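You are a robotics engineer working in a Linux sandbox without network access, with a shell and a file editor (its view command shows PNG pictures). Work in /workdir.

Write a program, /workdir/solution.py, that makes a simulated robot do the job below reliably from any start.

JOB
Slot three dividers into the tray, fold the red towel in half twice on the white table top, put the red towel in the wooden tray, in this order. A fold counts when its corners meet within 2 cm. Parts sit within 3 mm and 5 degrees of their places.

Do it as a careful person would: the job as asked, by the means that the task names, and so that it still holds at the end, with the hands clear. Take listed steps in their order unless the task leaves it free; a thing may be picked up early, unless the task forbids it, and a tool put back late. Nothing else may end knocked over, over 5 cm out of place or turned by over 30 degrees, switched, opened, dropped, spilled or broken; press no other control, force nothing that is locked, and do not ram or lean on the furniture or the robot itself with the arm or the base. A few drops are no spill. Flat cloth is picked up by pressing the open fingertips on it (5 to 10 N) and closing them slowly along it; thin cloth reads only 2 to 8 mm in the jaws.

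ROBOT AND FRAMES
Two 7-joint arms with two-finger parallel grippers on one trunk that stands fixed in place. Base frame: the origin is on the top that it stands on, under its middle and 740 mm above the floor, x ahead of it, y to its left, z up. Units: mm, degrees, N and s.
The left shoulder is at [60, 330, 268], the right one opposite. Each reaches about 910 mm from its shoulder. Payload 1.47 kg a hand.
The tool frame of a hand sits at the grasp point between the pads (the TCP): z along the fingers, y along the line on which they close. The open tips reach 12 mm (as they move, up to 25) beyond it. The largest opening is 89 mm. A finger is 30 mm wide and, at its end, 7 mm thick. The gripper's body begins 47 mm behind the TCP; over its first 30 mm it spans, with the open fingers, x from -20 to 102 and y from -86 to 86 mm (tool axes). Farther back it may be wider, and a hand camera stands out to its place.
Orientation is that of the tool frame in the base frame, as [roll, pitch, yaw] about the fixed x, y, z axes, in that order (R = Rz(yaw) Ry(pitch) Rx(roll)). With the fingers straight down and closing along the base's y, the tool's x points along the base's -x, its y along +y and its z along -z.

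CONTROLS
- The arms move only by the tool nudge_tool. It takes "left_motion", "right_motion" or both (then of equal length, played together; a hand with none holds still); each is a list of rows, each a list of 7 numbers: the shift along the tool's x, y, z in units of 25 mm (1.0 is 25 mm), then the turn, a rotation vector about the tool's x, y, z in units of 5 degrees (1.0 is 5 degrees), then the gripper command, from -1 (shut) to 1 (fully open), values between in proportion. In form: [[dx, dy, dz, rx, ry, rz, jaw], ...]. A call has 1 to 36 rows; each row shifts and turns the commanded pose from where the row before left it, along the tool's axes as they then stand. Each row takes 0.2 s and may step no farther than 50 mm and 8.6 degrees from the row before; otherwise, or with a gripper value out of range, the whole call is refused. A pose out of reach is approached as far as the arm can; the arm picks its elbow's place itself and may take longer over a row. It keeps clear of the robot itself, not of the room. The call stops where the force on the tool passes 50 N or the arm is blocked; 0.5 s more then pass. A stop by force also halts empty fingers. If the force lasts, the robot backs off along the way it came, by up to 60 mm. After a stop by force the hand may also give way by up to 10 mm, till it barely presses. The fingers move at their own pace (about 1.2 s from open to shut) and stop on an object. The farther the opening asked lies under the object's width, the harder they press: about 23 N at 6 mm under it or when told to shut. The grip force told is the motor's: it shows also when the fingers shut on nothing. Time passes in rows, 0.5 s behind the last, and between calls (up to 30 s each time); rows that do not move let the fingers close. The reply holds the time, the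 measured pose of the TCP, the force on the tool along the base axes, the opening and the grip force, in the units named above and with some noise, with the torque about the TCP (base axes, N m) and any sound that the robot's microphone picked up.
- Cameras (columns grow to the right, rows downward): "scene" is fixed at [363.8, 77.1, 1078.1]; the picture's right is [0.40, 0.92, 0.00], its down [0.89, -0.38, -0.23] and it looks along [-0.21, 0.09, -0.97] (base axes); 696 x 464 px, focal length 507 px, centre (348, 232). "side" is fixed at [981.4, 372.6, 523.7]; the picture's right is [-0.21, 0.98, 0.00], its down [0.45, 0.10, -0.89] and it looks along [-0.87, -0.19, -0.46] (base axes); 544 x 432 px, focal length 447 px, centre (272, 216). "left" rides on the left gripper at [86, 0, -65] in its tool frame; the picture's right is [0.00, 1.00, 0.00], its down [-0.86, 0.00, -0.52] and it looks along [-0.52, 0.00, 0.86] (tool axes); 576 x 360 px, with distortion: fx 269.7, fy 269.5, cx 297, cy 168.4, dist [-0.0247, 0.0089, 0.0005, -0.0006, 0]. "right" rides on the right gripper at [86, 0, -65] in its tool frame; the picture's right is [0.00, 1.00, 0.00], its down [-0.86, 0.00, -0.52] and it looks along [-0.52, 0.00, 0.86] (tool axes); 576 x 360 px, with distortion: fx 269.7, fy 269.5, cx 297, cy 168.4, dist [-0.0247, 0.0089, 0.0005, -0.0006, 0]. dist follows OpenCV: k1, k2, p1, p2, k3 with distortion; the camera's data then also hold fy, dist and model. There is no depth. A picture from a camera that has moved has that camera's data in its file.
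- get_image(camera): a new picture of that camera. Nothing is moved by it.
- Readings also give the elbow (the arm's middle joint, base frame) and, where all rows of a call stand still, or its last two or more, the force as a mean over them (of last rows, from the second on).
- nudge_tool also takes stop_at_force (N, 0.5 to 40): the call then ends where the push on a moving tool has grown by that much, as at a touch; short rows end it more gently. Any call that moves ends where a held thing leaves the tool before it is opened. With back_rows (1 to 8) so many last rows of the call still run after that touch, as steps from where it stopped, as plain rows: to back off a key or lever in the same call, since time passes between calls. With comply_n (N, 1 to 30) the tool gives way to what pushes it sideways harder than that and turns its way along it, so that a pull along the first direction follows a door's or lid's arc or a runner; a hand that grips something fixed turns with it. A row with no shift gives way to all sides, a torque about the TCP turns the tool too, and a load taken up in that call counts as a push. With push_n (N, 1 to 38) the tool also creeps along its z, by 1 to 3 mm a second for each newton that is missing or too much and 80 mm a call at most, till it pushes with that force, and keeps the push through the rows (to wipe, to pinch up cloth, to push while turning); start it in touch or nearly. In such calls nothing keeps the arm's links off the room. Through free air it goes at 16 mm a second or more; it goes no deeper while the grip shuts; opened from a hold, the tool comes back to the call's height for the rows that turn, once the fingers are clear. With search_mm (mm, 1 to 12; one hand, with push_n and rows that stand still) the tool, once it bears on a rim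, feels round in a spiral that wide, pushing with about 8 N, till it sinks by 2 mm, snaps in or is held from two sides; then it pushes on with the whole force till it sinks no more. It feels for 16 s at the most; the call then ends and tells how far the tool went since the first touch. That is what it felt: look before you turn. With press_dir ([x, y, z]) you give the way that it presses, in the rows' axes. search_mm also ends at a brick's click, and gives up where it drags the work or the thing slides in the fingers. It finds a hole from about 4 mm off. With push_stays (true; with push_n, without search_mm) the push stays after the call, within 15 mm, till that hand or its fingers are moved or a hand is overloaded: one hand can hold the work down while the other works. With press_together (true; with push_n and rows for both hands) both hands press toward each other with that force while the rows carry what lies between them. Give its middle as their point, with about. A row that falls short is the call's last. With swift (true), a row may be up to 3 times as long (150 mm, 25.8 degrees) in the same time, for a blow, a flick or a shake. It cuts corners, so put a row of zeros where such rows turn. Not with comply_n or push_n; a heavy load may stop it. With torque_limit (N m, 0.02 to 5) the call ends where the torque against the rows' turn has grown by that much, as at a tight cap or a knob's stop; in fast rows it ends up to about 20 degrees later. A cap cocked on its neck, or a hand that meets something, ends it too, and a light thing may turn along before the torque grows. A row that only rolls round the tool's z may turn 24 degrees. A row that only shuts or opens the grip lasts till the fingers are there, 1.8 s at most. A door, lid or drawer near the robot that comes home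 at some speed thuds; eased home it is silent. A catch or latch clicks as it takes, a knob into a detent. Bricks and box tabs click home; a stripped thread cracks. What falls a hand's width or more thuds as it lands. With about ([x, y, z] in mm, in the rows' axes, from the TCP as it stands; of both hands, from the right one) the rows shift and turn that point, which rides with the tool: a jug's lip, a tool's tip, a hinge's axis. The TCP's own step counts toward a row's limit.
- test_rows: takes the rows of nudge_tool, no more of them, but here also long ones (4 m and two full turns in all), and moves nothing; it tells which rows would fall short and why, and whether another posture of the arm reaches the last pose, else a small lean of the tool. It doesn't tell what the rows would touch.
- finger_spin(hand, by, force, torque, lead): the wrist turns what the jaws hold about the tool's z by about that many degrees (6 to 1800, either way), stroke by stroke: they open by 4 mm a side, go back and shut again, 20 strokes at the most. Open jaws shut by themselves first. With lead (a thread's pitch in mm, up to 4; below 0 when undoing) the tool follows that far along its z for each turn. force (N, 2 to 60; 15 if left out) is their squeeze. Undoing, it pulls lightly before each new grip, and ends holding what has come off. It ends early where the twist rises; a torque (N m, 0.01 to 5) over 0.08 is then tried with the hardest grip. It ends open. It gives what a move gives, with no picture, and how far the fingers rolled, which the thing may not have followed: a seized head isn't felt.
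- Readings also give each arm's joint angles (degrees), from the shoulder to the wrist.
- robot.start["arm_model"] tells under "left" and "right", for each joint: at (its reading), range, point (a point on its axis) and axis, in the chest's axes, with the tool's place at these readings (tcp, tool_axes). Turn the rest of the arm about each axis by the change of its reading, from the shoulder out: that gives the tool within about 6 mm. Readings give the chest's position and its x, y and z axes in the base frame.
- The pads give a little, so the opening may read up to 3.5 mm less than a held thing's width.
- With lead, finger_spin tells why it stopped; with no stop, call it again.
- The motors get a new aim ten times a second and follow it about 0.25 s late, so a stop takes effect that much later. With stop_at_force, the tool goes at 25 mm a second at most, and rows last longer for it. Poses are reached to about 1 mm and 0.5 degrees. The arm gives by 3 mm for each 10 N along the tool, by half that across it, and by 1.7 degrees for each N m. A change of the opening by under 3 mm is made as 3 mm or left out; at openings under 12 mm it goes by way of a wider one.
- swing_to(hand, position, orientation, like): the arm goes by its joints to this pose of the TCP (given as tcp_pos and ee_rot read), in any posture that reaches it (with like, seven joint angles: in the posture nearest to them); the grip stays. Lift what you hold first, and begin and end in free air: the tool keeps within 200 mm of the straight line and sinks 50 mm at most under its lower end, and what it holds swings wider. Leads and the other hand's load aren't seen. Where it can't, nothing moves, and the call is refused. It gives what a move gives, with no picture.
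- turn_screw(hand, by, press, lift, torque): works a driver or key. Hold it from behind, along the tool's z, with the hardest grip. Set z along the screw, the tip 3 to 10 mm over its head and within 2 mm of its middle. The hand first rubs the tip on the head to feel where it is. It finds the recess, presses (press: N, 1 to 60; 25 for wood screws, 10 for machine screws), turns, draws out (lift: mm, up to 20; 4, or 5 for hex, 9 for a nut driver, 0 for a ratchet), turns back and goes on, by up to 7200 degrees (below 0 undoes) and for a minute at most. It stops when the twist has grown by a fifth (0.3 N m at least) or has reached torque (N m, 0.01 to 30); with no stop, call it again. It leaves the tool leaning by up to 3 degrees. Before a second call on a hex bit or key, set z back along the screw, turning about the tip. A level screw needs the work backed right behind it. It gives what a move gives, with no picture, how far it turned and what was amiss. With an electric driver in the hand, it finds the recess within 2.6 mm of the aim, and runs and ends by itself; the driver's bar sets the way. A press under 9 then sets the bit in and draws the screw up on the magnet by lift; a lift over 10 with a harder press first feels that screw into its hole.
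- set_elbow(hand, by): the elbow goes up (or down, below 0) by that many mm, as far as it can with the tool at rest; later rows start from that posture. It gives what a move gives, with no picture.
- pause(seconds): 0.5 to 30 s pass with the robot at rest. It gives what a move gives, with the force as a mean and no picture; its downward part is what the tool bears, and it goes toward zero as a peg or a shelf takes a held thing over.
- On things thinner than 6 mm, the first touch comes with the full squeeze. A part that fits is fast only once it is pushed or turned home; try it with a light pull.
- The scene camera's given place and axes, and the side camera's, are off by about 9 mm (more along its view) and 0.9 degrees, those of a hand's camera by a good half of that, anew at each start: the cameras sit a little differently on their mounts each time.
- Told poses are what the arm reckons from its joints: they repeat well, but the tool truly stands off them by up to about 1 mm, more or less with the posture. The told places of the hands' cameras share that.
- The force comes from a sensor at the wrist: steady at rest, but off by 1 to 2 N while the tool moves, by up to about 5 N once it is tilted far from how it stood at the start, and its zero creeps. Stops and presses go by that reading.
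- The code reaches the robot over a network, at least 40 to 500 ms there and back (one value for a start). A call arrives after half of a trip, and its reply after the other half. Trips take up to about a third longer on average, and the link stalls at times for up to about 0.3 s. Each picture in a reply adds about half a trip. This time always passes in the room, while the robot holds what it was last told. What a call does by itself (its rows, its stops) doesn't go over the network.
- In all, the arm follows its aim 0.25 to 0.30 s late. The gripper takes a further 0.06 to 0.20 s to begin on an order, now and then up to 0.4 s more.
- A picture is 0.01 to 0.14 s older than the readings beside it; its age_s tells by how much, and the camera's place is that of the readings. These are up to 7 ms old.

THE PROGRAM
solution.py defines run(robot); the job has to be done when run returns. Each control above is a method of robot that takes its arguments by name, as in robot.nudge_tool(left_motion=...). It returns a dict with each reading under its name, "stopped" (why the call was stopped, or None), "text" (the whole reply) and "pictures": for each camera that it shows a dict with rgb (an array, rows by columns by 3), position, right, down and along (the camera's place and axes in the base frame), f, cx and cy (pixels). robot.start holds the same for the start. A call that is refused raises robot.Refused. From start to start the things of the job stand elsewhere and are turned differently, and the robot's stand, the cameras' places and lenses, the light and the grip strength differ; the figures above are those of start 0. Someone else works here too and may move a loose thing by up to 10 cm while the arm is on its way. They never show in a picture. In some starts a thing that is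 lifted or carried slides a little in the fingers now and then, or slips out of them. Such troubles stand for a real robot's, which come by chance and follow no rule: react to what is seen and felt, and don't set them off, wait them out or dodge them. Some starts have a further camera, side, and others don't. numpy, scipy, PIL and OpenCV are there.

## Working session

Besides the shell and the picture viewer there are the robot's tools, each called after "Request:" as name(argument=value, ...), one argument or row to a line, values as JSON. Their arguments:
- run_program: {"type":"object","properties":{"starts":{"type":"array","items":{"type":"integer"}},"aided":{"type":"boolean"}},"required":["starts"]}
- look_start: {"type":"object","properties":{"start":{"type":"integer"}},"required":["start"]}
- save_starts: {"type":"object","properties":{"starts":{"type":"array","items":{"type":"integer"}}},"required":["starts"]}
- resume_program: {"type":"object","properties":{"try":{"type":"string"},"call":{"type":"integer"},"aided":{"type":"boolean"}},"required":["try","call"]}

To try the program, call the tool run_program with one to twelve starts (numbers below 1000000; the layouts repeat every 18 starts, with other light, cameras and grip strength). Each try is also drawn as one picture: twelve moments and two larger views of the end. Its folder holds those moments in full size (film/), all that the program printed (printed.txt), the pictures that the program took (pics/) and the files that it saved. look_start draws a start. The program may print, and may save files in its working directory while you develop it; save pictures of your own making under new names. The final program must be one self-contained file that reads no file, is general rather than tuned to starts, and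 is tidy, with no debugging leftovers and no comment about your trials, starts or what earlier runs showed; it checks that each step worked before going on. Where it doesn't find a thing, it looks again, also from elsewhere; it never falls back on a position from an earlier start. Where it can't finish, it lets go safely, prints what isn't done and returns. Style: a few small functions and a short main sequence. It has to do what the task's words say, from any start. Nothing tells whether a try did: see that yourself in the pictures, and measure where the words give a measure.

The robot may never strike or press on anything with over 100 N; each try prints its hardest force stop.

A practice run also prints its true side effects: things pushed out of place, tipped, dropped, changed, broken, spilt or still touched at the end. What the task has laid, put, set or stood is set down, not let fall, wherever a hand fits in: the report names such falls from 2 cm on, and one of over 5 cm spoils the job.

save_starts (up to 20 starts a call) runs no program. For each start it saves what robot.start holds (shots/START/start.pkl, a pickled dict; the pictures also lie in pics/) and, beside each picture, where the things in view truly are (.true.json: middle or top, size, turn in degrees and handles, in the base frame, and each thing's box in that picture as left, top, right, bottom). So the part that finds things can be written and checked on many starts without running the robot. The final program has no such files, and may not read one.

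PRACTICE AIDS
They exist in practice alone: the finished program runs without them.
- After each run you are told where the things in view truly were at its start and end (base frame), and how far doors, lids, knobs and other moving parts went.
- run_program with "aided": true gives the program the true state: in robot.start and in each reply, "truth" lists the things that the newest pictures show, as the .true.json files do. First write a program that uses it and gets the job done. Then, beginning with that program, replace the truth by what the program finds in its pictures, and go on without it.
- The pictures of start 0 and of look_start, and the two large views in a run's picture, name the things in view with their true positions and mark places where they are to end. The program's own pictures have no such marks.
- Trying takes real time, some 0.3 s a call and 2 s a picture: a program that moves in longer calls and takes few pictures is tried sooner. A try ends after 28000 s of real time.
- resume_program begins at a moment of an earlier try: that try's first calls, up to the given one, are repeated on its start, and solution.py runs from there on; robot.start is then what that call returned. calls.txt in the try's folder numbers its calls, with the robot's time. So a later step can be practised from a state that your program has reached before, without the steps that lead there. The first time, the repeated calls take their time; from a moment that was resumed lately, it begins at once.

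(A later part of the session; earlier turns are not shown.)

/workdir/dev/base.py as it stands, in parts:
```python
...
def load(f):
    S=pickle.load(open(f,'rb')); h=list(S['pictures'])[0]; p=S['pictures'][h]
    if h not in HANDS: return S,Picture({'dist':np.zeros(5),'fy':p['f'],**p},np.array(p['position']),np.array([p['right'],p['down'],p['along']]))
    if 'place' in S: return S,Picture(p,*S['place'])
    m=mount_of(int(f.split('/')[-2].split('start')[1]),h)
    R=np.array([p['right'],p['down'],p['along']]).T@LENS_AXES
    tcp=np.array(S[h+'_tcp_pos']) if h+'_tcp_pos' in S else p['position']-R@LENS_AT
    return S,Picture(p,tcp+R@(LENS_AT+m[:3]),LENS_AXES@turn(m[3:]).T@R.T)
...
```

View /workdir/view/a.png

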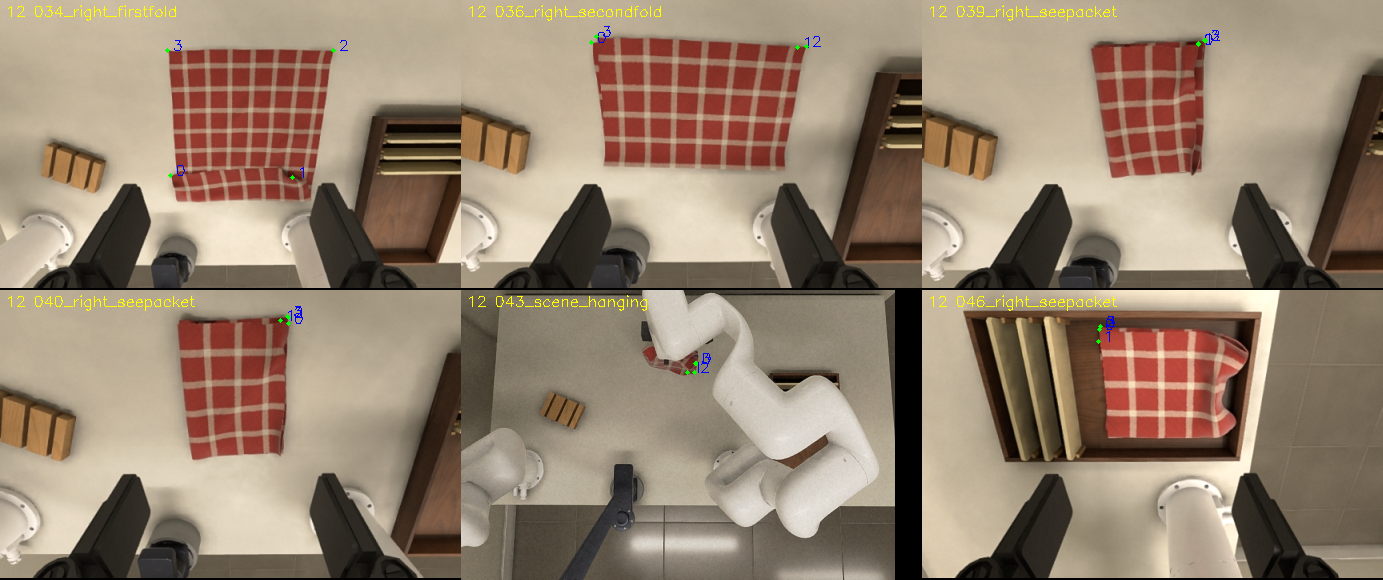

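View /workdir/runs/084_start12/film.png

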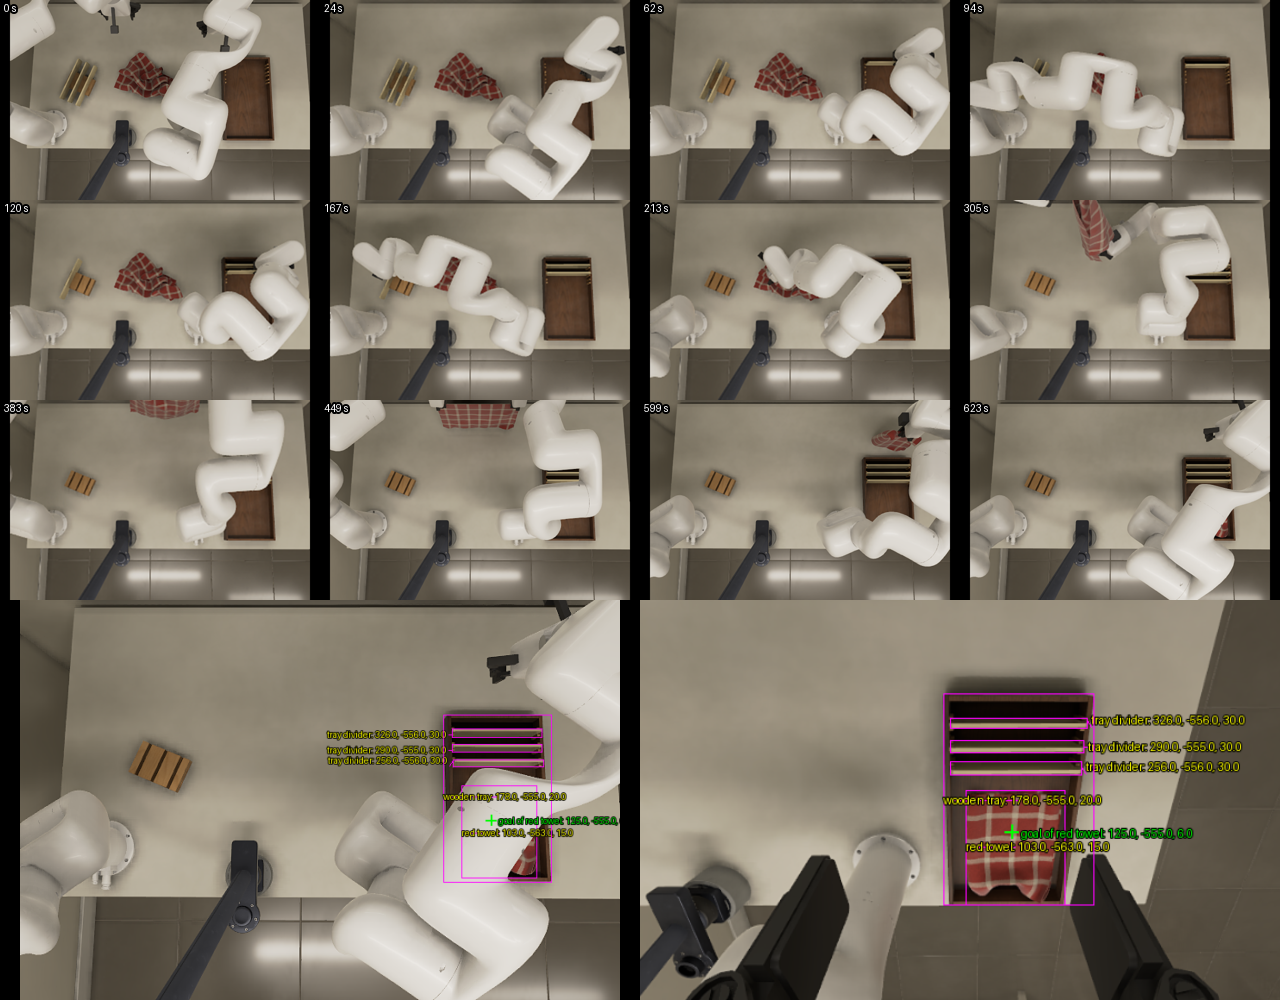

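```bash
cd /workdir; grep -E "^rim|S down|S gripped|SETBACK|STOP|ELBOW|REFUSED|SHORT" runs/084_start12/log.txt | cut -c1-150 | head -30; python3 - <<'E'
import pickle,glob
last=None
for f in sorted(glob.glob('/workdir/runs/084*/snap*')):
    d=pickle.load(open(f,'rb'))
    t=[t['centre'] for t in d.get('truth',[]) if t['name']=='wooden tray' and 'centre' in t]
    if t and t!=last: print(f[-35:],d['t'],t); last=t
E
```

```text
rim [182.57, -549.3, 0.02] 0.6915887850467289
rim [177.92, -550.8, 0.1] 1.0
rim [178.49, -550.71, 0.06] 0.704
  S gripped t 47.9 call 22 | l [492 487 440  20   0   0] F[0.1, 0.5, -0.1] w88.7 | r [206 188  53 158   0   0] F[-0.2, 0.1, 0.2] w5.9 
rim [178.73, -552.0, 0.34] 0.41379310344827586
  S down -2.7 lever -0.28 t 66.9 call 29 | l [492 487 440  20   0   0] F[-0.1, 0.3, 0.1] w88.7 | r [ 326 -581   54  -90   -1    0] F[-1.3, -0.2, 3.2] 
rim [179.27, -551.56, -0.07] 0.717741935483871
REFUSED right [218.5 228.5 170.  -22.   20.    0. ] it found no way there; nothing moved
  S gripped t 104.1 call 45 | l [492 487 440  20   0   0] F[0.2, 0.6, -0.1] w88.7 | r [277 203  54 -22   0   0] F[0.1, -0.3, -0.1] w5.9 
rim [177.94, -552.37, -0.06] 0.8105590062111802
  S down 28.9 lever 0.04 t 120.3 call 52 | l [492 487 440  20   0   0] F[0.3, 0.3, 0.0] w88.7 | r [ 291 -584   86  -90   -1    1] F[0.4, -0.1, -0.5] w
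rim [177.3, -554.4, 0.22] 0.8096590909090909
  S down -2.3 lever -0.29 t 130.7 call 58 | l [492 487 440  20   0   0] F[0.1, 0.3, 0.2] w88.7 | r [ 290 -588   54  -90   -5    0] F[0.5, -0.9, 1.9] w
rim [177.69, -555.92, -0.11] 0.7115902964959568
REFUSED right [234.3 265.8 170.  -24.   20.    0. ] it found no way there; nothing moved
SHORT 158.0 right hand out of reach, approached as far as the arm can: row 4 (row 4: the arm would meet the other arm; short by 13.0 mm and 0.0 degree
  S gripped t 167.4 call 74 | l [492 487 440  20   0   0] F[-0.1, 0.4, 0.0] w88.7 | r [293 240  53 -23   0   0] F[-0.2, 0.1, -0.2] w5.9 
rim [177.67, -556.6, -0.07] 0.7525252525252525
  S down -2.2 lever 0.17 t 186.0 call 82 | l [492 487 440  20   0   0] F[0.0, 0.3, 0.1] w88.7 | r [ 256 -589   55  -90   -3    0] F[-1.2, 1.7, 3.8] w5
rim [178.12, -555.65, -0.09] 0.5067024128686327
ELBOW nudge_tool right [-171.1, -332.9, 454.8] [-8, -57, -46, 156, -38, 76, 63]
ELBOW nudge_tool right [-191.0, -251.0, 406.9] [-27, -67, -58, 168, -55, 73, 52]
ELBOW nudge_tool right [-176.9, -209.0, 401.0] [-37, -65, -75, 171, -71, 68, 42]
ELBOW nudge_tool right [-177.1, -210.1, 401.0] [-37, -65, -75, 171, -71, 68, 42]
ELBOW nudge_tool right [-177.9, -191.0, 380.1] [-39, -73, -54, 166, -52, 81, 39]
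ELBOW nudge_tool right [-178.0, -192.0, 379.9] [-39, -73, -55, 166, -52, 81, 39]
_start12/snap_001_left_findtray.pkl 11.3 [[178.0, -550.0, 20.0]]
rt12/snap_008_right_inspecttray.pkl 74.5 [[179.0, -551.0, 20.0]]
12/snap_012_right_insertdivider.pkl 123.3 [[177.0, -553.0, 20.0]]
rt12/snap_013_right_inspecttray.pkl 138.3 [[178.0, -555.0, 20.0]]
```

```bash
cd /workdir; ls; ls dev; wc -l dev/*.py; cat dev/mk.sh; cat dev/tl.sh
```

```text
__pycache__
dev
pics
runs
shots
solution.py
start0
view
base.py
cam.py
dbg.py
div.py
dv.py
e1.py
e10.py
e11.py
e12.py
e13.py
e14.py
e15.py
e2.py
e3.py
e4.py
e5.py
e6.py
e7.py
e8.py
e9.py
geo.py
l7.py
last.sh
lg.py
lib0.py
lib1.py
lib1_old.py
mk.sh
mont.py
mounts.pkl
oc.py
ov.py
ov2.py
sv.py
t1.py
t10.py
t11.py
t12.py
t13.py
t14.py
t15.py
t16.py
t17.py
t18.py
t2.py
t3.py
t4.py
t5.py
t6.py
t7.py
t8.py
t9.py
tc.py
tl.sh
tow.py
tow0.py
tow1.py
tow2.py
tow3.py
tv.py
tv3.py
tv_old.py
var.json
vis0.py
vis1.py
x1.py
x10.py
x11.py
x12.py
x13.py
x14.py
x15.py
x16.py
x17.py
x2.py
x3.py
x4.py
x5.py
x6.py
x7.py
x8.py
x9.py
xf.py
xi.py
xl.py
xp.py
xr.py
xr2.py
xs.py
zz.py
    28 dev/base.py
   151 dev/cam.py
    61 dev/dbg.py
   222 dev/div.py
    97 dev/dv.py
    15 dev/e1.py
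    69 dev/e10.py
    24 dev/e11.py
    20 dev/e12.py
    16 dev/e13.py
    13 dev/e14.py
    16 dev/e15.py
    14 dev/e2.py
    23 dev/e3.py
    20 dev/e4.py
    14 dev/e5.py
    30 dev/e6.py
    21 dev/e7.py
    56 dev/e8.py
    14 dev/e9.py
    23 dev/geo.py
     8 dev/l7.py
     9 dev/lg.py
    63 dev/lib0.py
   222 dev/lib1.py
   155 dev/lib1_old.py
    16 dev/mont.py
    12 dev/oc.py
    14 dev/ov.py
    17 dev/ov2.py
    12 dev/sv.py
    16 dev/t1.py
     8 dev/t10.py
    15 dev/t11.py
    15 dev/t12.py
     4 dev/t13.py
    20 dev/t14.py
     7 dev/t15.py
     6 dev/t16.py
     9 dev/t17.py
     8 dev/t18.py
    69 dev/t2.py
    43 dev/t3.py
    23 dev/t4.py
    14 dev/t5.py
    31 dev/t6.py
    16 dev/t7.py
     9 dev/t8.py
    13 dev/t9.py
    21 dev/tc.py
   342 dev/tow.py
   110 dev/tow0.py
   270 dev/tow1.py
   246 dev/tow2.py
   344 dev/tow3.py
   148 dev/tv.py
   136 dev/tv3.py
    88 dev/tv_old.py
    72 dev/vis0.py
    86 dev/vis1.py
    25 dev/x1.py
    37 dev/x10.py
    16 dev/x11.py
    20 dev/x12.py
    16 dev/x13.py
    19 dev/x14.py
     6 dev/x15.py
     9 dev/x16.py
    15 dev/x17.py
    19 dev/x2.py
    23 dev/x3.py
    46 dev/x4.py
    14 dev/x5.py
    27 dev/x6.py
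     7 dev/x7.py
    19 dev/x8.py
    25 dev/x9.py
    31 dev/xf.py
    29 dev/xi.py
    23 dev/xl.py
    36 dev/xp.py
    60 dev/xr.py
    65 dev/xr2.py
    24 dev/xs.py
     8 dev/zz.py
  4283 total
#!/bin/bash
cd /workdir; cat dev/lib1.py dev/cam.py dev/tv.py dev/dv.py dev/dbg.py $(for f in "$@"; do echo dev/$f.py; done) > solution.py; python3 -m py_compile solution.py && python3 -m pyflakes solution.py 2>/dev/null | grep undefined
#!/bin/bash
# towel log
for d in /workdir/runs/$1; do echo == $(basename $d); sed -n '/^DIVIDERS\|^ATTEMPT\|^RESUMED/,$p' $d/log.txt | grep -vE "takelowest|^stripe|S air|S pinched|ELBOW|${2:-zzzz}" | sed -e 's/array//g; s/F\[[^]]*\]//g; s/  */ /g; s/\([0-9]\.[0-9][0-9]\)[0-9]*/\1/g; s/, /,/g' | cut -c1-${3:-150}; done
```

```bash
cd /workdir; cat dev/lib1.py dev/cam.py
```

```text
from collections import namedtuple
from functools import cached_property
from itertools import chain, product

import numpy as np
import cv2
from scipy.ndimage import gaussian_filter1d, map_coordinates, minimum_filter1d
from scipy.optimize import least_squares
from scipy.spatial.transform import Rotation

HANDS = ('left', 'right')
SHOULDER = {'left': np.array([60., 330.]), 'right': np.array([60., -330.])}
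OTHER = {'left': 'right', 'right': 'left'}
SIDE = {'left': 1, 'right': -1}
OPEN = 89.


class Setback(Exception):
    """A step that didn't work out."""


def need(condition, otherwise):
    if not condition:
        raise Setback(otherwise)


def wrap(angle, period=360.):
    return (angle + period / 2) % period - period / 2


def heading_near(line, heading):
    """Of a line's two ways, the one nearer to a heading."""
    return heading + wrap(line - heading, 180)


def bearing(v):
    return np.degrees(np.arctan2(v[1], v[0]))


def unit(angle):
    return np.array([np.cos(np.radians(angle)), np.sin(np.radians(angle))])


def quadrant(angle):
    """A way and the way to its left, as columns."""
    return unit(angle + np.array([0, 90]))


def attitude(heading, pitch=0., roll=0.):
    """Tool axes: fingers down, camera side toward `heading`, fingers swung that way by `pitch` and to its left by `roll`."""
    return Rotation.from_euler('ZXY', [heading, 180 + roll, pitch], degrees=True).as_matrix()


def angles_of(axes):
    heading, roll, pitch = Rotation.from_matrix(axes @ attitude(0)).as_euler('ZXY', degrees=True)
    return np.array([heading, -pitch, roll])


def full(pose):
    return np.r_[pose, 0., 0.][:6]


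def lean(hand, point):
    """Outward tilt of the tool for points that an upright tool doesn't reach."""
    v = point[:2] - SHOULDER[hand]
    beyond = max(0., np.hypot(np.hypot(*v) - 76, point[2] - 22) - 625)
    within = max(0., np.interp(point[2], [40, 160], [215, 290]) - np.hypot(*v)) * min(1., 1.3 * unit(bearing(v))[0] ** 2)
    return Rotation.from_rotvec(np.r_[unit(bearing(v) - 90), 0] * (.28 * beyond - .2 * within), degrees=True).as_matrix()


def tool_axes(hand, pose):
    return lean(hand, pose) @ attitude(*pose[3:])


def pose_of(hand, point, axes):
    return np.r_[point, angles_of(lean(hand, point).T @ axes)]


class Rig:
    def __init__(self, robot):
        self.robot, self.state = robot, robot.start
        self.jaw = {hand: OPEN for hand in HANDS}
        self.mount = {}

    def call(self, name, **args):
        reply = getattr(self.robot, name)(**args)
        if 't' in reply:
            self.state = reply
        return reply

    def read(self, hand, what):
        return np.array(self.state[f'{hand}_{what}'], float)

    def holds(self, hand):
        return self.jaw[hand] == 0 and self.read(hand, 'gripper_width') > .45

    def holders(self):
        return [hand for hand in HANDS if self.holds(hand)]

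    def axes(self, hand):
        return Rotation.from_euler('xyz', self.read(hand, 'ee_rot'), degrees=True).as_matrix()

    def pose(self, hand):
        """[x, y, z, heading, pitch, roll]"""
        return pose_of(hand, self.read(hand, 'tcp_pos'), self.axes(hand))

    def polar(self, hand, pose):
        v = pose[:2] - SHOULDER[hand]
        return np.array([np.hypot(*v), bearing(v), pose[2], wrap(pose[3] - bearing(v)), *pose[4:]])

    def path(self, hand, goal, arc, n):
        a, b = self.polar(hand, self.pose(hand)), self.polar(hand, goal)
        s = np.linspace(0, 1, n + 1)[:, None]
        q = a + (b - a) * s
        xy = SHOULDER[hand] + q[:, :1] * unit(q[:, 1]).T if arc else self.pose(hand)[:2] * (1 - s) + goal[:2] * s
        return np.c_[xy, q[:, 2], q[:, 1] + q[:, 3], q[:, 4:]]

    def follow(self, paths, **options):
        """Run the hands through lists of poses, in step."""
        frames = {hand: [(self.read(hand, 'tcp_pos'), self.axes(hand))] + [(pose[:3], tool_axes(hand, pose)) for pose in path]
                  for hand, path in paths.items()}
        legs = [[(q - p, R, Rotation.from_matrix(R.T @ Q).as_rotvec(degrees=True)) for (p, R), (q, Q) in zip(f, f[1:])]
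                for f in frames.values()]
        rows = []
        for leg in zip(*legs):
            n = int(max(max(np.linalg.norm(shift) / 49, np.linalg.norm(spin) / 8.4) for shift, _, spin in leg)) + 1
            rows += [[np.r_[shift @ R @ turn(spin * i / n) / 25 / n, spin / 5 / n, 2 * self.jaw[hand] / OPEN - 1].tolist()
                      for hand, (shift, R, spin) in zip(paths, leg)] for i in range(n)]
        for i in range(0, len(rows), 36):
            motions = {f'{hand}_motion': list(motion) for hand, motion in zip(paths, zip(*rows[i:i + 36]))}
            stopped = self.call('nudge_tool', **motions, **options)['stopped']
            if stopped:
                return stopped

    def move(self, goals, step=45., arc=False, **options):
        """Move hands to their goals together, straight or round their shoulders; tells whether they got there."""
        goals = {hand: full(goal) for hand, goal in goals.items()}
        for _ in range(3):
            legs = np.concatenate([np.diff(self.path(hand, goal, arc, 20), axis=0) for hand, goal in goals.items()])
            n = int(20 * max(np.linalg.norm(legs[:, :3], axis=1).max() / step, np.abs(legs[:, 3:]).sum(1).max() / 7.5)) + 1
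            holding = self.holders()
            stopped = self.follow({hand: self.path(hand, goal, arc, n)[1:] for hand, goal in goals.items()}, **options)
            if not stopped or 'left the tool' not in stopped or self.holders() != holding:
                break
        return not stopped and all(np.linalg.norm(self.pose(hand)[:3] - goal[:3]) < 15 for hand, goal in goals.items())

    def shift(self, hand, z, step=30., **options):
        pose = self.pose(hand)
        pose[2] = z
        return self.move({hand: pose}, step, **options)

    def posture(self, hand, pose):
        """Joint angles for a pose, with the elbow in the upright plane through the shoulder."""
        model = self.robot.start['arm_model'][hand]
        points, axes = np.array(model['point']), np.array(model['axis'])
        target = pose[:3] - self.robot.start['chest position']

        def miss(free):
            turns = Rotation.from_rotvec(axes * (np.insert(free, 2, 0) - model['at'])[:, None], degrees=True).as_matrix()
            p, R = np.array(model['tcp']), np.array(model['tool_axes']).T
            for point, turn in zip(points[::-1], turns[::-1]):
                p, R = point + turn @ (p - point), turn @ R
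            return np.r_[p - target, 100 * (R - tool_axes(hand, pose)).ravel()]

        sign = -axes[0, 2]
        _, azimuth, _, twist = self.polar(hand, pose)[:4]
        return np.insert(least_squares(miss, [-sign * azimuth, -10, 130, 0, 60, sign * twist]).x, 2, 0)

    def swing(self, hand, goal, spin=0.):
        """Go to a pose by the joints, or straight in from the free middle; `spin` turns the shoulder under an upright upper arm."""
        def reached(pose):
            angles = Rotation.from_matrix(tool_axes(hand, pose)).as_euler('xyz', degrees=True)
            like = self.posture(hand, pose) + spin * np.array([1, 0, -1, 0, 0, 0, 0])
            try:
                return self.call('swing_to', hand=hand, position=pose[:3].tolist(), orientation=angles.tolist(), like=like.tolist())
            except self.robot.Refused as e:
                log('REFUSED', hand, pose, e) #D
                return None

        goal = full(goal)
        sweep = abs(self.polar(hand, goal)[1] - self.polar(hand, self.pose(hand))[1])
        if not all(map(reached, self.path(hand, goal, True, int(sweep // 70) + 1)[1:])):
            if goal[1] * SIDE[hand] < 0:
                reached(np.r_[270, .35 * goal[1], max(goal[2], 170), goal[3:]])
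            self.move({hand: goal}, arc=goal[1] * SIDE[hand] > 0, stop_at_force=10)

    def grip(self, openings, rows=1, drift=(0., 0.), roll=0., **options):
        """Set the jaws, while the hands shift by `drift` on the level and the fingers swing that way by `roll`."""
        motions = {}
        for hand, opening in openings.items():
            shift = np.r_[drift, 0] @ self.axes(hand) / 25 / rows
            steps = np.linspace(self.jaw[hand], opening, rows + 1)[1:]
            motions[f'{hand}_motion'] = [np.r_[shift, roll * np.sign(shift[1]) / 5 / rows, 0, 0, 2 * s / OPEN - 1].tolist() for s in steps]
            self.jaw[hand] = opening
        return self.call('nudge_tool', **motions, **options)['stopped']

    def calibrate(self):
        """Park the hands and find out how their cameras sit."""
        for hand in sorted(HANDS, key=lambda hand: -SIDE[hand] * self.pose(hand)[1]):
            self.park(hand)
            self.mount[hand] = find_mount([shot['pictures'][hand] for shot in (self.robot.start, self.call('get_image', camera=hand))])[0]

    def picture(self, hand):
        data = self.call('get_image', camera=hand)['pictures'][hand]
        tool, mount = np.array([data['right'], data['down'], data['along']]).T @ LENS_AXES, self.mount[hand]
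        return Picture(data, self.read(hand, 'tcp_pos') + tool @ (LENS_AT + mount[:3]), LENS_AXES @ (tool @ turn(mount[3:])).T)

    def look(self, hand, spot, height, heading=0., pitch=12.):
        """Picture from `height` above `spot`, between the open fingers."""
        if self.jaw[hand] != OPEN:
            self.grip({hand: OPEN})
        self.swing(hand, [*(np.r_[spot[:2], height] - attitude(heading, pitch) @ LENS_AT), heading, pitch])
        return self.picture(hand)

    def park(self, hand):
        self.swing(hand, [*(SHOULDER[hand] + 300 * unit(30 * SIDE[hand])), 400, 0, 10])

    def stand_clear(self, hand):
        """Park with the upper arm upright, which leaves the most room beside the arm's foot."""
        pose = [*(SHOULDER[hand] + 460 * unit(20 * SIDE[hand])), 440, 20 * SIDE[hand]]
        if np.linalg.norm(self.pose(hand)[:3] - pose[:3]) > 10:
            self.swing(hand, pose, 85 * SIDE[hand])


# ---------------------------------------------------------------- cameras
LENS_AT = np.array([86., 0., -64.5])
LENS_AXES = np.array([[0., 1., 0.], [-.856, 0., -.517], [-.517, 0., .856]])
FINGER = np.array([[[-12.6, 43.67, -20], [-12.6, 43.67, 6]], [[-10, 43.73, 11.2], [10, 43.55, 10.92]],
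                   [[16.8, 46.9, 10.5], [16.8, 48.9, 10.55]], [[17.5, 50.3, 7], [17.5, 50.3, 0]],
                   [[10, 56.8, -9], [10, 56.9, -18]]])       # outline of an open finger as its camera sees it


def turn(rotvec):
    return Rotation.from_rotvec(rotvec, degrees=True).as_matrix()


class Picture:
    def __init__(self, data, position, axes):
        self.data, self.position, self.axes = data, position, axes

    @cached_property
    def gray(self):
        return cv2.GaussianBlur(self.data['rgb'].astype(np.float32).mean(2), (0, 0), .6)

    @cached_property
    def colour(self):
        """Per pixel: log brightness, redness and yellowness, all zero on the white table."""
        L = np.log(cv2.GaussianBlur(self.data['rgb'].astype(np.float32), (0, 0), .7) + 4)
        light, red, yellow = L.mean(2), L[..., 0] - L[..., 1], L[..., 1] - L[..., 2]
        white = light > np.percentile(light, 80)
        return [c - np.median(c[white]) for c in (light, red, yellow)]

    @cached_property
    def pale(self):
        """Per pixel: about 1 on the dividers' pale wood and 0 on all else."""
        light, red, yellow = self.colour
        return np.maximum((yellow - 1.5 * red) * np.exp(light) / .15, -.2)

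    @cached_property
    def brown(self):
        light, red, _ = self.colour
        return np.float32((light < -.45) & (np.abs(cv2.blur(red, (3, 3)) - .36) < .24))

    def project(self, points):
        d = self.data
        Y = (points - self.position) @ self.axes.T
        x, y = (Y[..., i] / np.maximum(Y[..., 2], 1e-3) for i in (0, 1))
        k1, k2, p1, p2, _ = d['dist']
        r2 = np.minimum(x * x + y * y, 4)
        g = 1 + r2 * (k1 + r2 * k2)
        return np.stack([d['f'] * (x * g + 2 * p1 * x * y + p2 * (r2 + 2 * x * x)) + d['cx'],
                         d['fy'] * (y * g + p1 * (r2 + 2 * y * y) + 2 * p2 * x * y) + d['cy']], -1)

    def rays(self, pixels):
        d = self.data
        K = np.array([[d['f'], 0, d['cx']], [0, d['fy'], d['cy']], [0, 0, 1]])
        flat = cv2.undistortPoints(np.array(pixels, float).reshape(-1, 1, 2), K, np.array(d['dist'], float))[:, 0]
        rays = np.c_[flat, np.ones(len(flat))] @ self.axes
        return rays / np.linalg.norm(rays, axis=1, keepdims=True)

    def hit(self, pixels, z):
        """Points at height z that these pixels show."""
        rays = self.rays(pixels)
        return self.position + rays * ((z - self.position[2]) / rays[:, 2:])


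def meeting(origins, rays):
    """The point nearest to some rays, and its mean distance from them."""
    across = [np.eye(3) - np.outer(ray, ray) for ray in rays]
    point = np.linalg.solve(sum(across), sum(A @ origin for A, origin in zip(across, origins)))
    return point, np.mean([np.linalg.norm(A @ (point - origin)) for A, origin in zip(across, origins)])


def pick(image, pixels):
    """Values of an image at pixel places; NaN outside of it."""
    flat = pixels.reshape(-1, 2).T[::-1]
    return map_coordinates(image, flat, order=1, cval=np.nan).reshape(pixels.shape[:-1])


def along(segments, spacing, least=2):
    """Points on line segments, and for each a point a little farther on."""
    points = [(a + (b - a) * s, a + (b - a) * (s + .001)) for a, b in segments
              for n in [int(np.linalg.norm(b - a) / spacing) + least] for s in (np.arange(n) + .5) / n]
    return np.array(points).transpose(1, 0, 2)


def normals(pixels, onward):
    t = onward - pixels
    return t[:, ::-1] * [1, -1] / np.linalg.norm(t, axis=1, keepdims=True)


def steepest(image, pixels, normal, reach):
    """Places near `pixels` where the image rises most steeply along `normal`, and that slope."""
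    s = np.arange(-reach - .5, reach + .6, .25)
    profile = pick(image, pixels[:, None] + normal[:, None] * s[:, None])
    slope = gaussian_filter1d(np.nan_to_num(np.gradient(profile, .25, axis=1)), 2.5, axis=1)
    k, i = slope[:, 1:-1].argmax(1) + 1, np.arange(len(pixels))
    a, b, c = slope[i, k - 1], slope[i, k], slope[i, k + 1]
    offset = s[k] + .25 * np.clip((a - c) / np.minimum(2 * (a - 2 * b + c), -1e-9), -1, 1)
    return pixels + normal * offset[:, None], b * np.isfinite(profile).all(1)


def fit_edges(views, guess, reaches, prior, least):
    """Fit parameters so that model edges lie on rising edges of images; gives them and the share of edge found.

    `views` lists (image, model); model(q) gives pixels on the edges and pixels a little farther on, clockwise.
    """
    q = np.array(guess, float)
    for reach in reaches:
        found = []
        for image, model in views:
            pixels, onward = model(q)
            normal = normals(pixels, onward)
            found.append((model, normal, *steepest(image, pixels, normal, reach)))

        def miss(p):
            return np.concatenate([((model(p)[0] - seen) * normal).sum(1) * (slope > least)
                                   for model, normal, seen, slope in found] + [(p - guess) * prior])

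        fit = least_squares(miss, q, loss='cauchy', f_scale=reach / 6, diff_step=1e-5, max_nfev=30)
        q = fit.x
    slopes = np.concatenate([f[3] for f in found])
    return q, np.sum((slopes > least) & (np.abs(fit.fun[:len(slopes)]) < .8)) / max(1, np.sum(slopes != 0))


def find_mount(shots):
    """Shift and turn of a hand camera on its mount, from pictures of its own open fingers."""
    outline = along(np.r_[FINGER, FINGER[:, ::-1] * [1, -1, 1]], 1.2)

    def model(m):
        return Picture(shots[0], LENS_AT + m[:3], LENS_AXES @ turn(m[3:]).T).project(outline)

    images = [Picture(shot, None, None).gray for shot in shots]
    light, normal = np.log(np.max(images, axis=0) + 5), normals(*model(np.zeros(6)))

    def contrast(m):
        pixels = model(m)[0]
        return np.nansum(np.minimum(pick(light, pixels + 4 * normal) - pick(light, pixels - 4 * normal), .4))

    shifts = product(range(-14, 15, 2), range(-14, 15, 2), range(-12, 13, 4))
    guess = max((np.r_[LENS_AXES.T @ shift, 0, 0, 0] for shift in shifts), key=contrast)
    return fit_edges([(image, model) for image in images], guess, (7, 4, 2.5), [0, 0, 0, .6, .6, .6], 3)


def box(*size):
    return np.array(list(product((-.5, .5), repeat=3))) * size


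def outline_of(pic, corners, middle, axes):
    """The edges of a convex body that bound it in a picture, clockwise, in the body's own axes."""
    Y = (middle + corners @ axes.T - pic.position) @ pic.axes.T
    hull = cv2.convexHull((Y[:, :2] / Y[:, 2:]).astype(np.float32), returnPoints=False)[:, 0]
    return np.stack([corners[hull], corners[np.roll(hull, -1)]], 1)
```

```bash
cd /workdir; cat dev/tv.py
```

```text
# ---------------------------------------------------------------- seeing the towel
LONG, SHORT, CHECK = 430., 320., 45.
MARGINS = ((39, 29), (39, 19), (29, 19), (29, 29))    # per corner: first stripe along its long and its short edge
Corner = namedtuple('Corner', 'point inward name flaw gap')


def lifted(xy, z):
    return np.concatenate([xy, np.full(np.shape(xy)[:-1] + (1,), z)], -1)


def grid(xs, ys):
    return np.stack(np.meshgrid(xs, ys, indexing='ij'), -1).astype(float)


def redness(pic, xy, z=2.):
    _, red, yellow = pic.colour
    return pick(red - yellow * .8, pic.project(lifted(xy, z)))


def towel_outline(pic, z=2.):
    """The towel's outline at height z, a point every millimetre."""
    xy = grid(np.arange(-100, 650, 1.), np.arange(-760, 760, 1.))
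    mask = (redness(pic, xy, z) > .42).astype(np.uint8)
    mask = cv2.morphologyEx(mask, cv2.MORPH_OPEN, np.ones((3, 3)))
    mask = cv2.morphologyEx(mask, cv2.MORPH_CLOSE, cv2.getStructuringElement(cv2.MORPH_ELLIPSE, (23, 23)))
    contours = [c for c in cv2.findContours(mask, cv2.RETR_EXTERNAL, cv2.CHAIN_APPROX_NONE)[0] if cv2.contourArea(c) > 900]
    need(contours, 'the towel is not in view')
    contour = max(contours, key=cv2.contourArea)[:, 0]
    points = gaussian_filter1d(xy[contour[:, 1], contour[:, 0]], 1., axis=0, mode='wrap')
    way = np.r_[0, np.cumsum(np.linalg.norm(np.diff(points, axis=0), axis=1))]
    points = np.stack([np.interp(np.arange(way[-1]), way, c) for c in points.T], 1)
    return points[::int(np.sign(cv2.contourArea(points.astype(np.float32), True)))]


def tips(outline, arm=30):
    """The outline's sharp convex points, each with the bearing that leads inward."""
    behind, ahead = np.roll(outline, arm, 0) - outline, np.roll(outline, -arm, 0) - outline
    angle = (bearing(behind.T) - bearing(ahead.T)) % 360
    sharp = (angle == minimum_filter1d(angle, arm + 5, mode='wrap')) & (angle < 135)
    return zip(outline[sharp], (bearing(ahead.T) + angle / 2)[sharp])


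def plaid(s, first):
    """Redness at distance s inside an edge whose first stripe lies at `first`."""
    return (.25 + .75 * np.clip((np.abs(wrap(s - first, CHECK)) - 5.2) / 4 + .5, 0, 1)) * np.clip(s / 3 + .5, 0, 1)


def corner_near(pic, spot, hand):
    """The tip of the outline near a spot that best matches one of the towel's corners; `flaw` is under 1 for a true one."""
    s, wide = np.arange(-14, 72., 2), np.arange(-52, 86., 2)
    mask = np.float32((s[:, None] + s > 30) | (np.minimum(s[:, None], s) < -2))
    kinds = [(name, np.float32(np.outer(*[plaid(s, first) for first in margins[::SIDE[hand]]]))) for name, margins in enumerate(MARGINS)]
    outline, found = towel_outline(pic), [Corner(spot, 0, 0, np.inf, 0)]
    for tip, inward in tips(outline):
        for angle in inward + np.arange(-26, 27, 2) if np.linalg.norm(tip - spot) < 70 else ():
            ways = quadrant(angle - 45).T
            patch = np.nan_to_num(redness(pic, tip + grid(wide, wide) @ ways), nan=.6)
            patch = np.float32(np.clip(patch / max(.5, np.percentile(patch[30:, 30:], 80)), 0, 1))
            power = cv2.matchTemplate(patch ** 2, mask, cv2.TM_CCORR)
            for name, pattern in kinds:
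                errors = power - 2 * cv2.matchTemplate(patch, pattern * mask, cv2.TM_CCORR) + np.sum(pattern ** 2 * mask)
                error, _, at, _ = cv2.minMaxLoc(errors)
                point = tip + (2 * np.array(at[::-1]) + wide[0] - s[0]) @ ways
                found.append(Corner(point, wrap(angle), name, np.sqrt(max(error, 0) / mask.sum()) / .15,
                                    np.linalg.norm(outline - point, axis=1).min()))
    return min(found, key=lambda corner: corner.flaw)


def red_mask(pic):
    """The largest red patch of a picture, with its pale stripes filled in."""
    _, red, yellow = pic.colour
    red = cv2.medianBlur(red - 1.2 * np.maximum(yellow, 0), 3)
    mask = cv2.morphologyEx(np.uint8(red > .13), cv2.MORPH_CLOSE, cv2.getStructuringElement(cv2.MORPH_ELLIPSE, (11, 11)))
    labels = cv2.connectedComponents(mask)[1]
    sizes = np.bincount(labels[red > .45], minlength=1)
    sizes[0] = 200
    return (labels == sizes.argmax()) & (mask > 0)


def hanging_tips(pic):
    """Rays to the lowest points of the towel, lowest first, in a picture that is upside down."""
    mask = red_mask(pic)
    rows = gaussian_filter1d(np.where(mask.any(0), mask.argmax(0), 360.), .7) + 1e-6 * np.arange(mask.shape[1])
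    columns = np.flatnonzero((rows == minimum_filter1d(rows, 25)) & mask.any(0))
    pixels = sorted(((u, mask[:, u].argmax()) for u in columns), key=lambda pixel: pixel[1])[:4]
    return pic.rays(pixels) if pixels else []


def lowest_tip(pics, axis):
    """The lowest tip of a towel that hangs about an upright axis, and how wide it looks in each picture; or None."""
    points = [meeting([pic.position for pic in pics], rays) for rays in product(*map(hanging_tips, pics))]
    points = [(tip[2] + 5 * miss, tip) for tip, miss in points if miss < 12 and np.linalg.norm(tip[:2] - axis) < 140]
    if not points:
        return None
    tip = min(points, key=lambda point: point[0])[1]
    across = np.arange(-45, 46.)[:, None]
    return tip, [np.nansum(pick(np.float32(red_mask(pic)), pic.project(tip + [0, 0, 25] + across * pic.axes[0]))) for pic in pics]


def stripe_place(profile, s):
    """Where a profile of redness, sampled at the places s, has its pale stripes; and how clear they are."""
    wave = np.mean((np.mean(profile) - profile) * np.exp(2j * np.pi * s / CHECK)) / np.mean(profile)
    return np.angle(wave) / 2 / np.pi * CHECK, abs(wave)


def long_edges(outline, rear, front):
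    """A point on the middle line of the towel between two values of x, that line's heading, and the towel's width."""
    part = outline[(outline[:, 0] > rear) & (outline[:, 0] < front)]
    sides = [part[(part[:, 1] - outline[:, 1].mean()) * side > 100] for side in (1, -1)]
    need(min(map(len, sides)) > 80, 'the towel did not lie flat')
    (a, left), (b, right) = (np.polyfit(edge[:, 0] - (rear + front) / 2, edge[:, 1], 1) for edge in sides)
    heading = bearing([2, a + b])
    return np.array([rear + front, left + right]) / 2, heading, (left - right) * unit(heading)[0]


def stripe_near(pic, point, heading):
    """The middle of the nearest stripe that crosses a line through a point."""
    s = np.arange(-CHECK, CHECK)
    place, clear = stripe_place(redness(pic, point + grid(s, np.arange(-15, 16, 3)) @ quadrant(heading).T).mean(1), s)
    log('stripe', point, place, clear) #D
    need(clear > .12, 'the towel did not lie flat')
    return point + place * unit(heading)


def outer_corner(outline, ways):
    """Where the outline's outermost edges toward two ways (columns) meet."""
    way = outline @ ways
    tip = way[way.sum(1).argmax()]
    return ways @ np.percentile(way[np.linalg.norm(way - tip, axis=1) < 35], 85, axis=0)


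def rectangle(outline):
    """Middle, heading and size of the smallest rectangle round an outline, and the share of it that is filled."""
    heading = wrap(cv2.minAreaRect(np.float32(outline))[2], 90)
    low, high = np.percentile(outline @ quadrant(heading), [8, 92], axis=0)
    return quadrant(heading) @ (low + high) / 2, heading, high - low, cv2.contourArea(np.float32(outline)) / np.prod(high - low)


def corner_stack(pic, ways, name, z):
    """The folded towel's outer corner toward two ways (columns), and how far short of it corner `name` lies on top."""
    way = towel_outline(pic, z) @ ways
    tip = way[way.sum(1).argmax()]
    edges = way[np.linalg.norm(way - tip, axis=1) < 35].max(0)
    s = np.arange(CHECK) + 14
    patch = redness(pic, (edges - grid(s, s)) @ ways.T, z)
    return ways @ edges, np.array([stripe_place(patch.mean(1 - i), s - MARGINS[name][i] - 14)[0] + 14 for i in (0, 1)])
```

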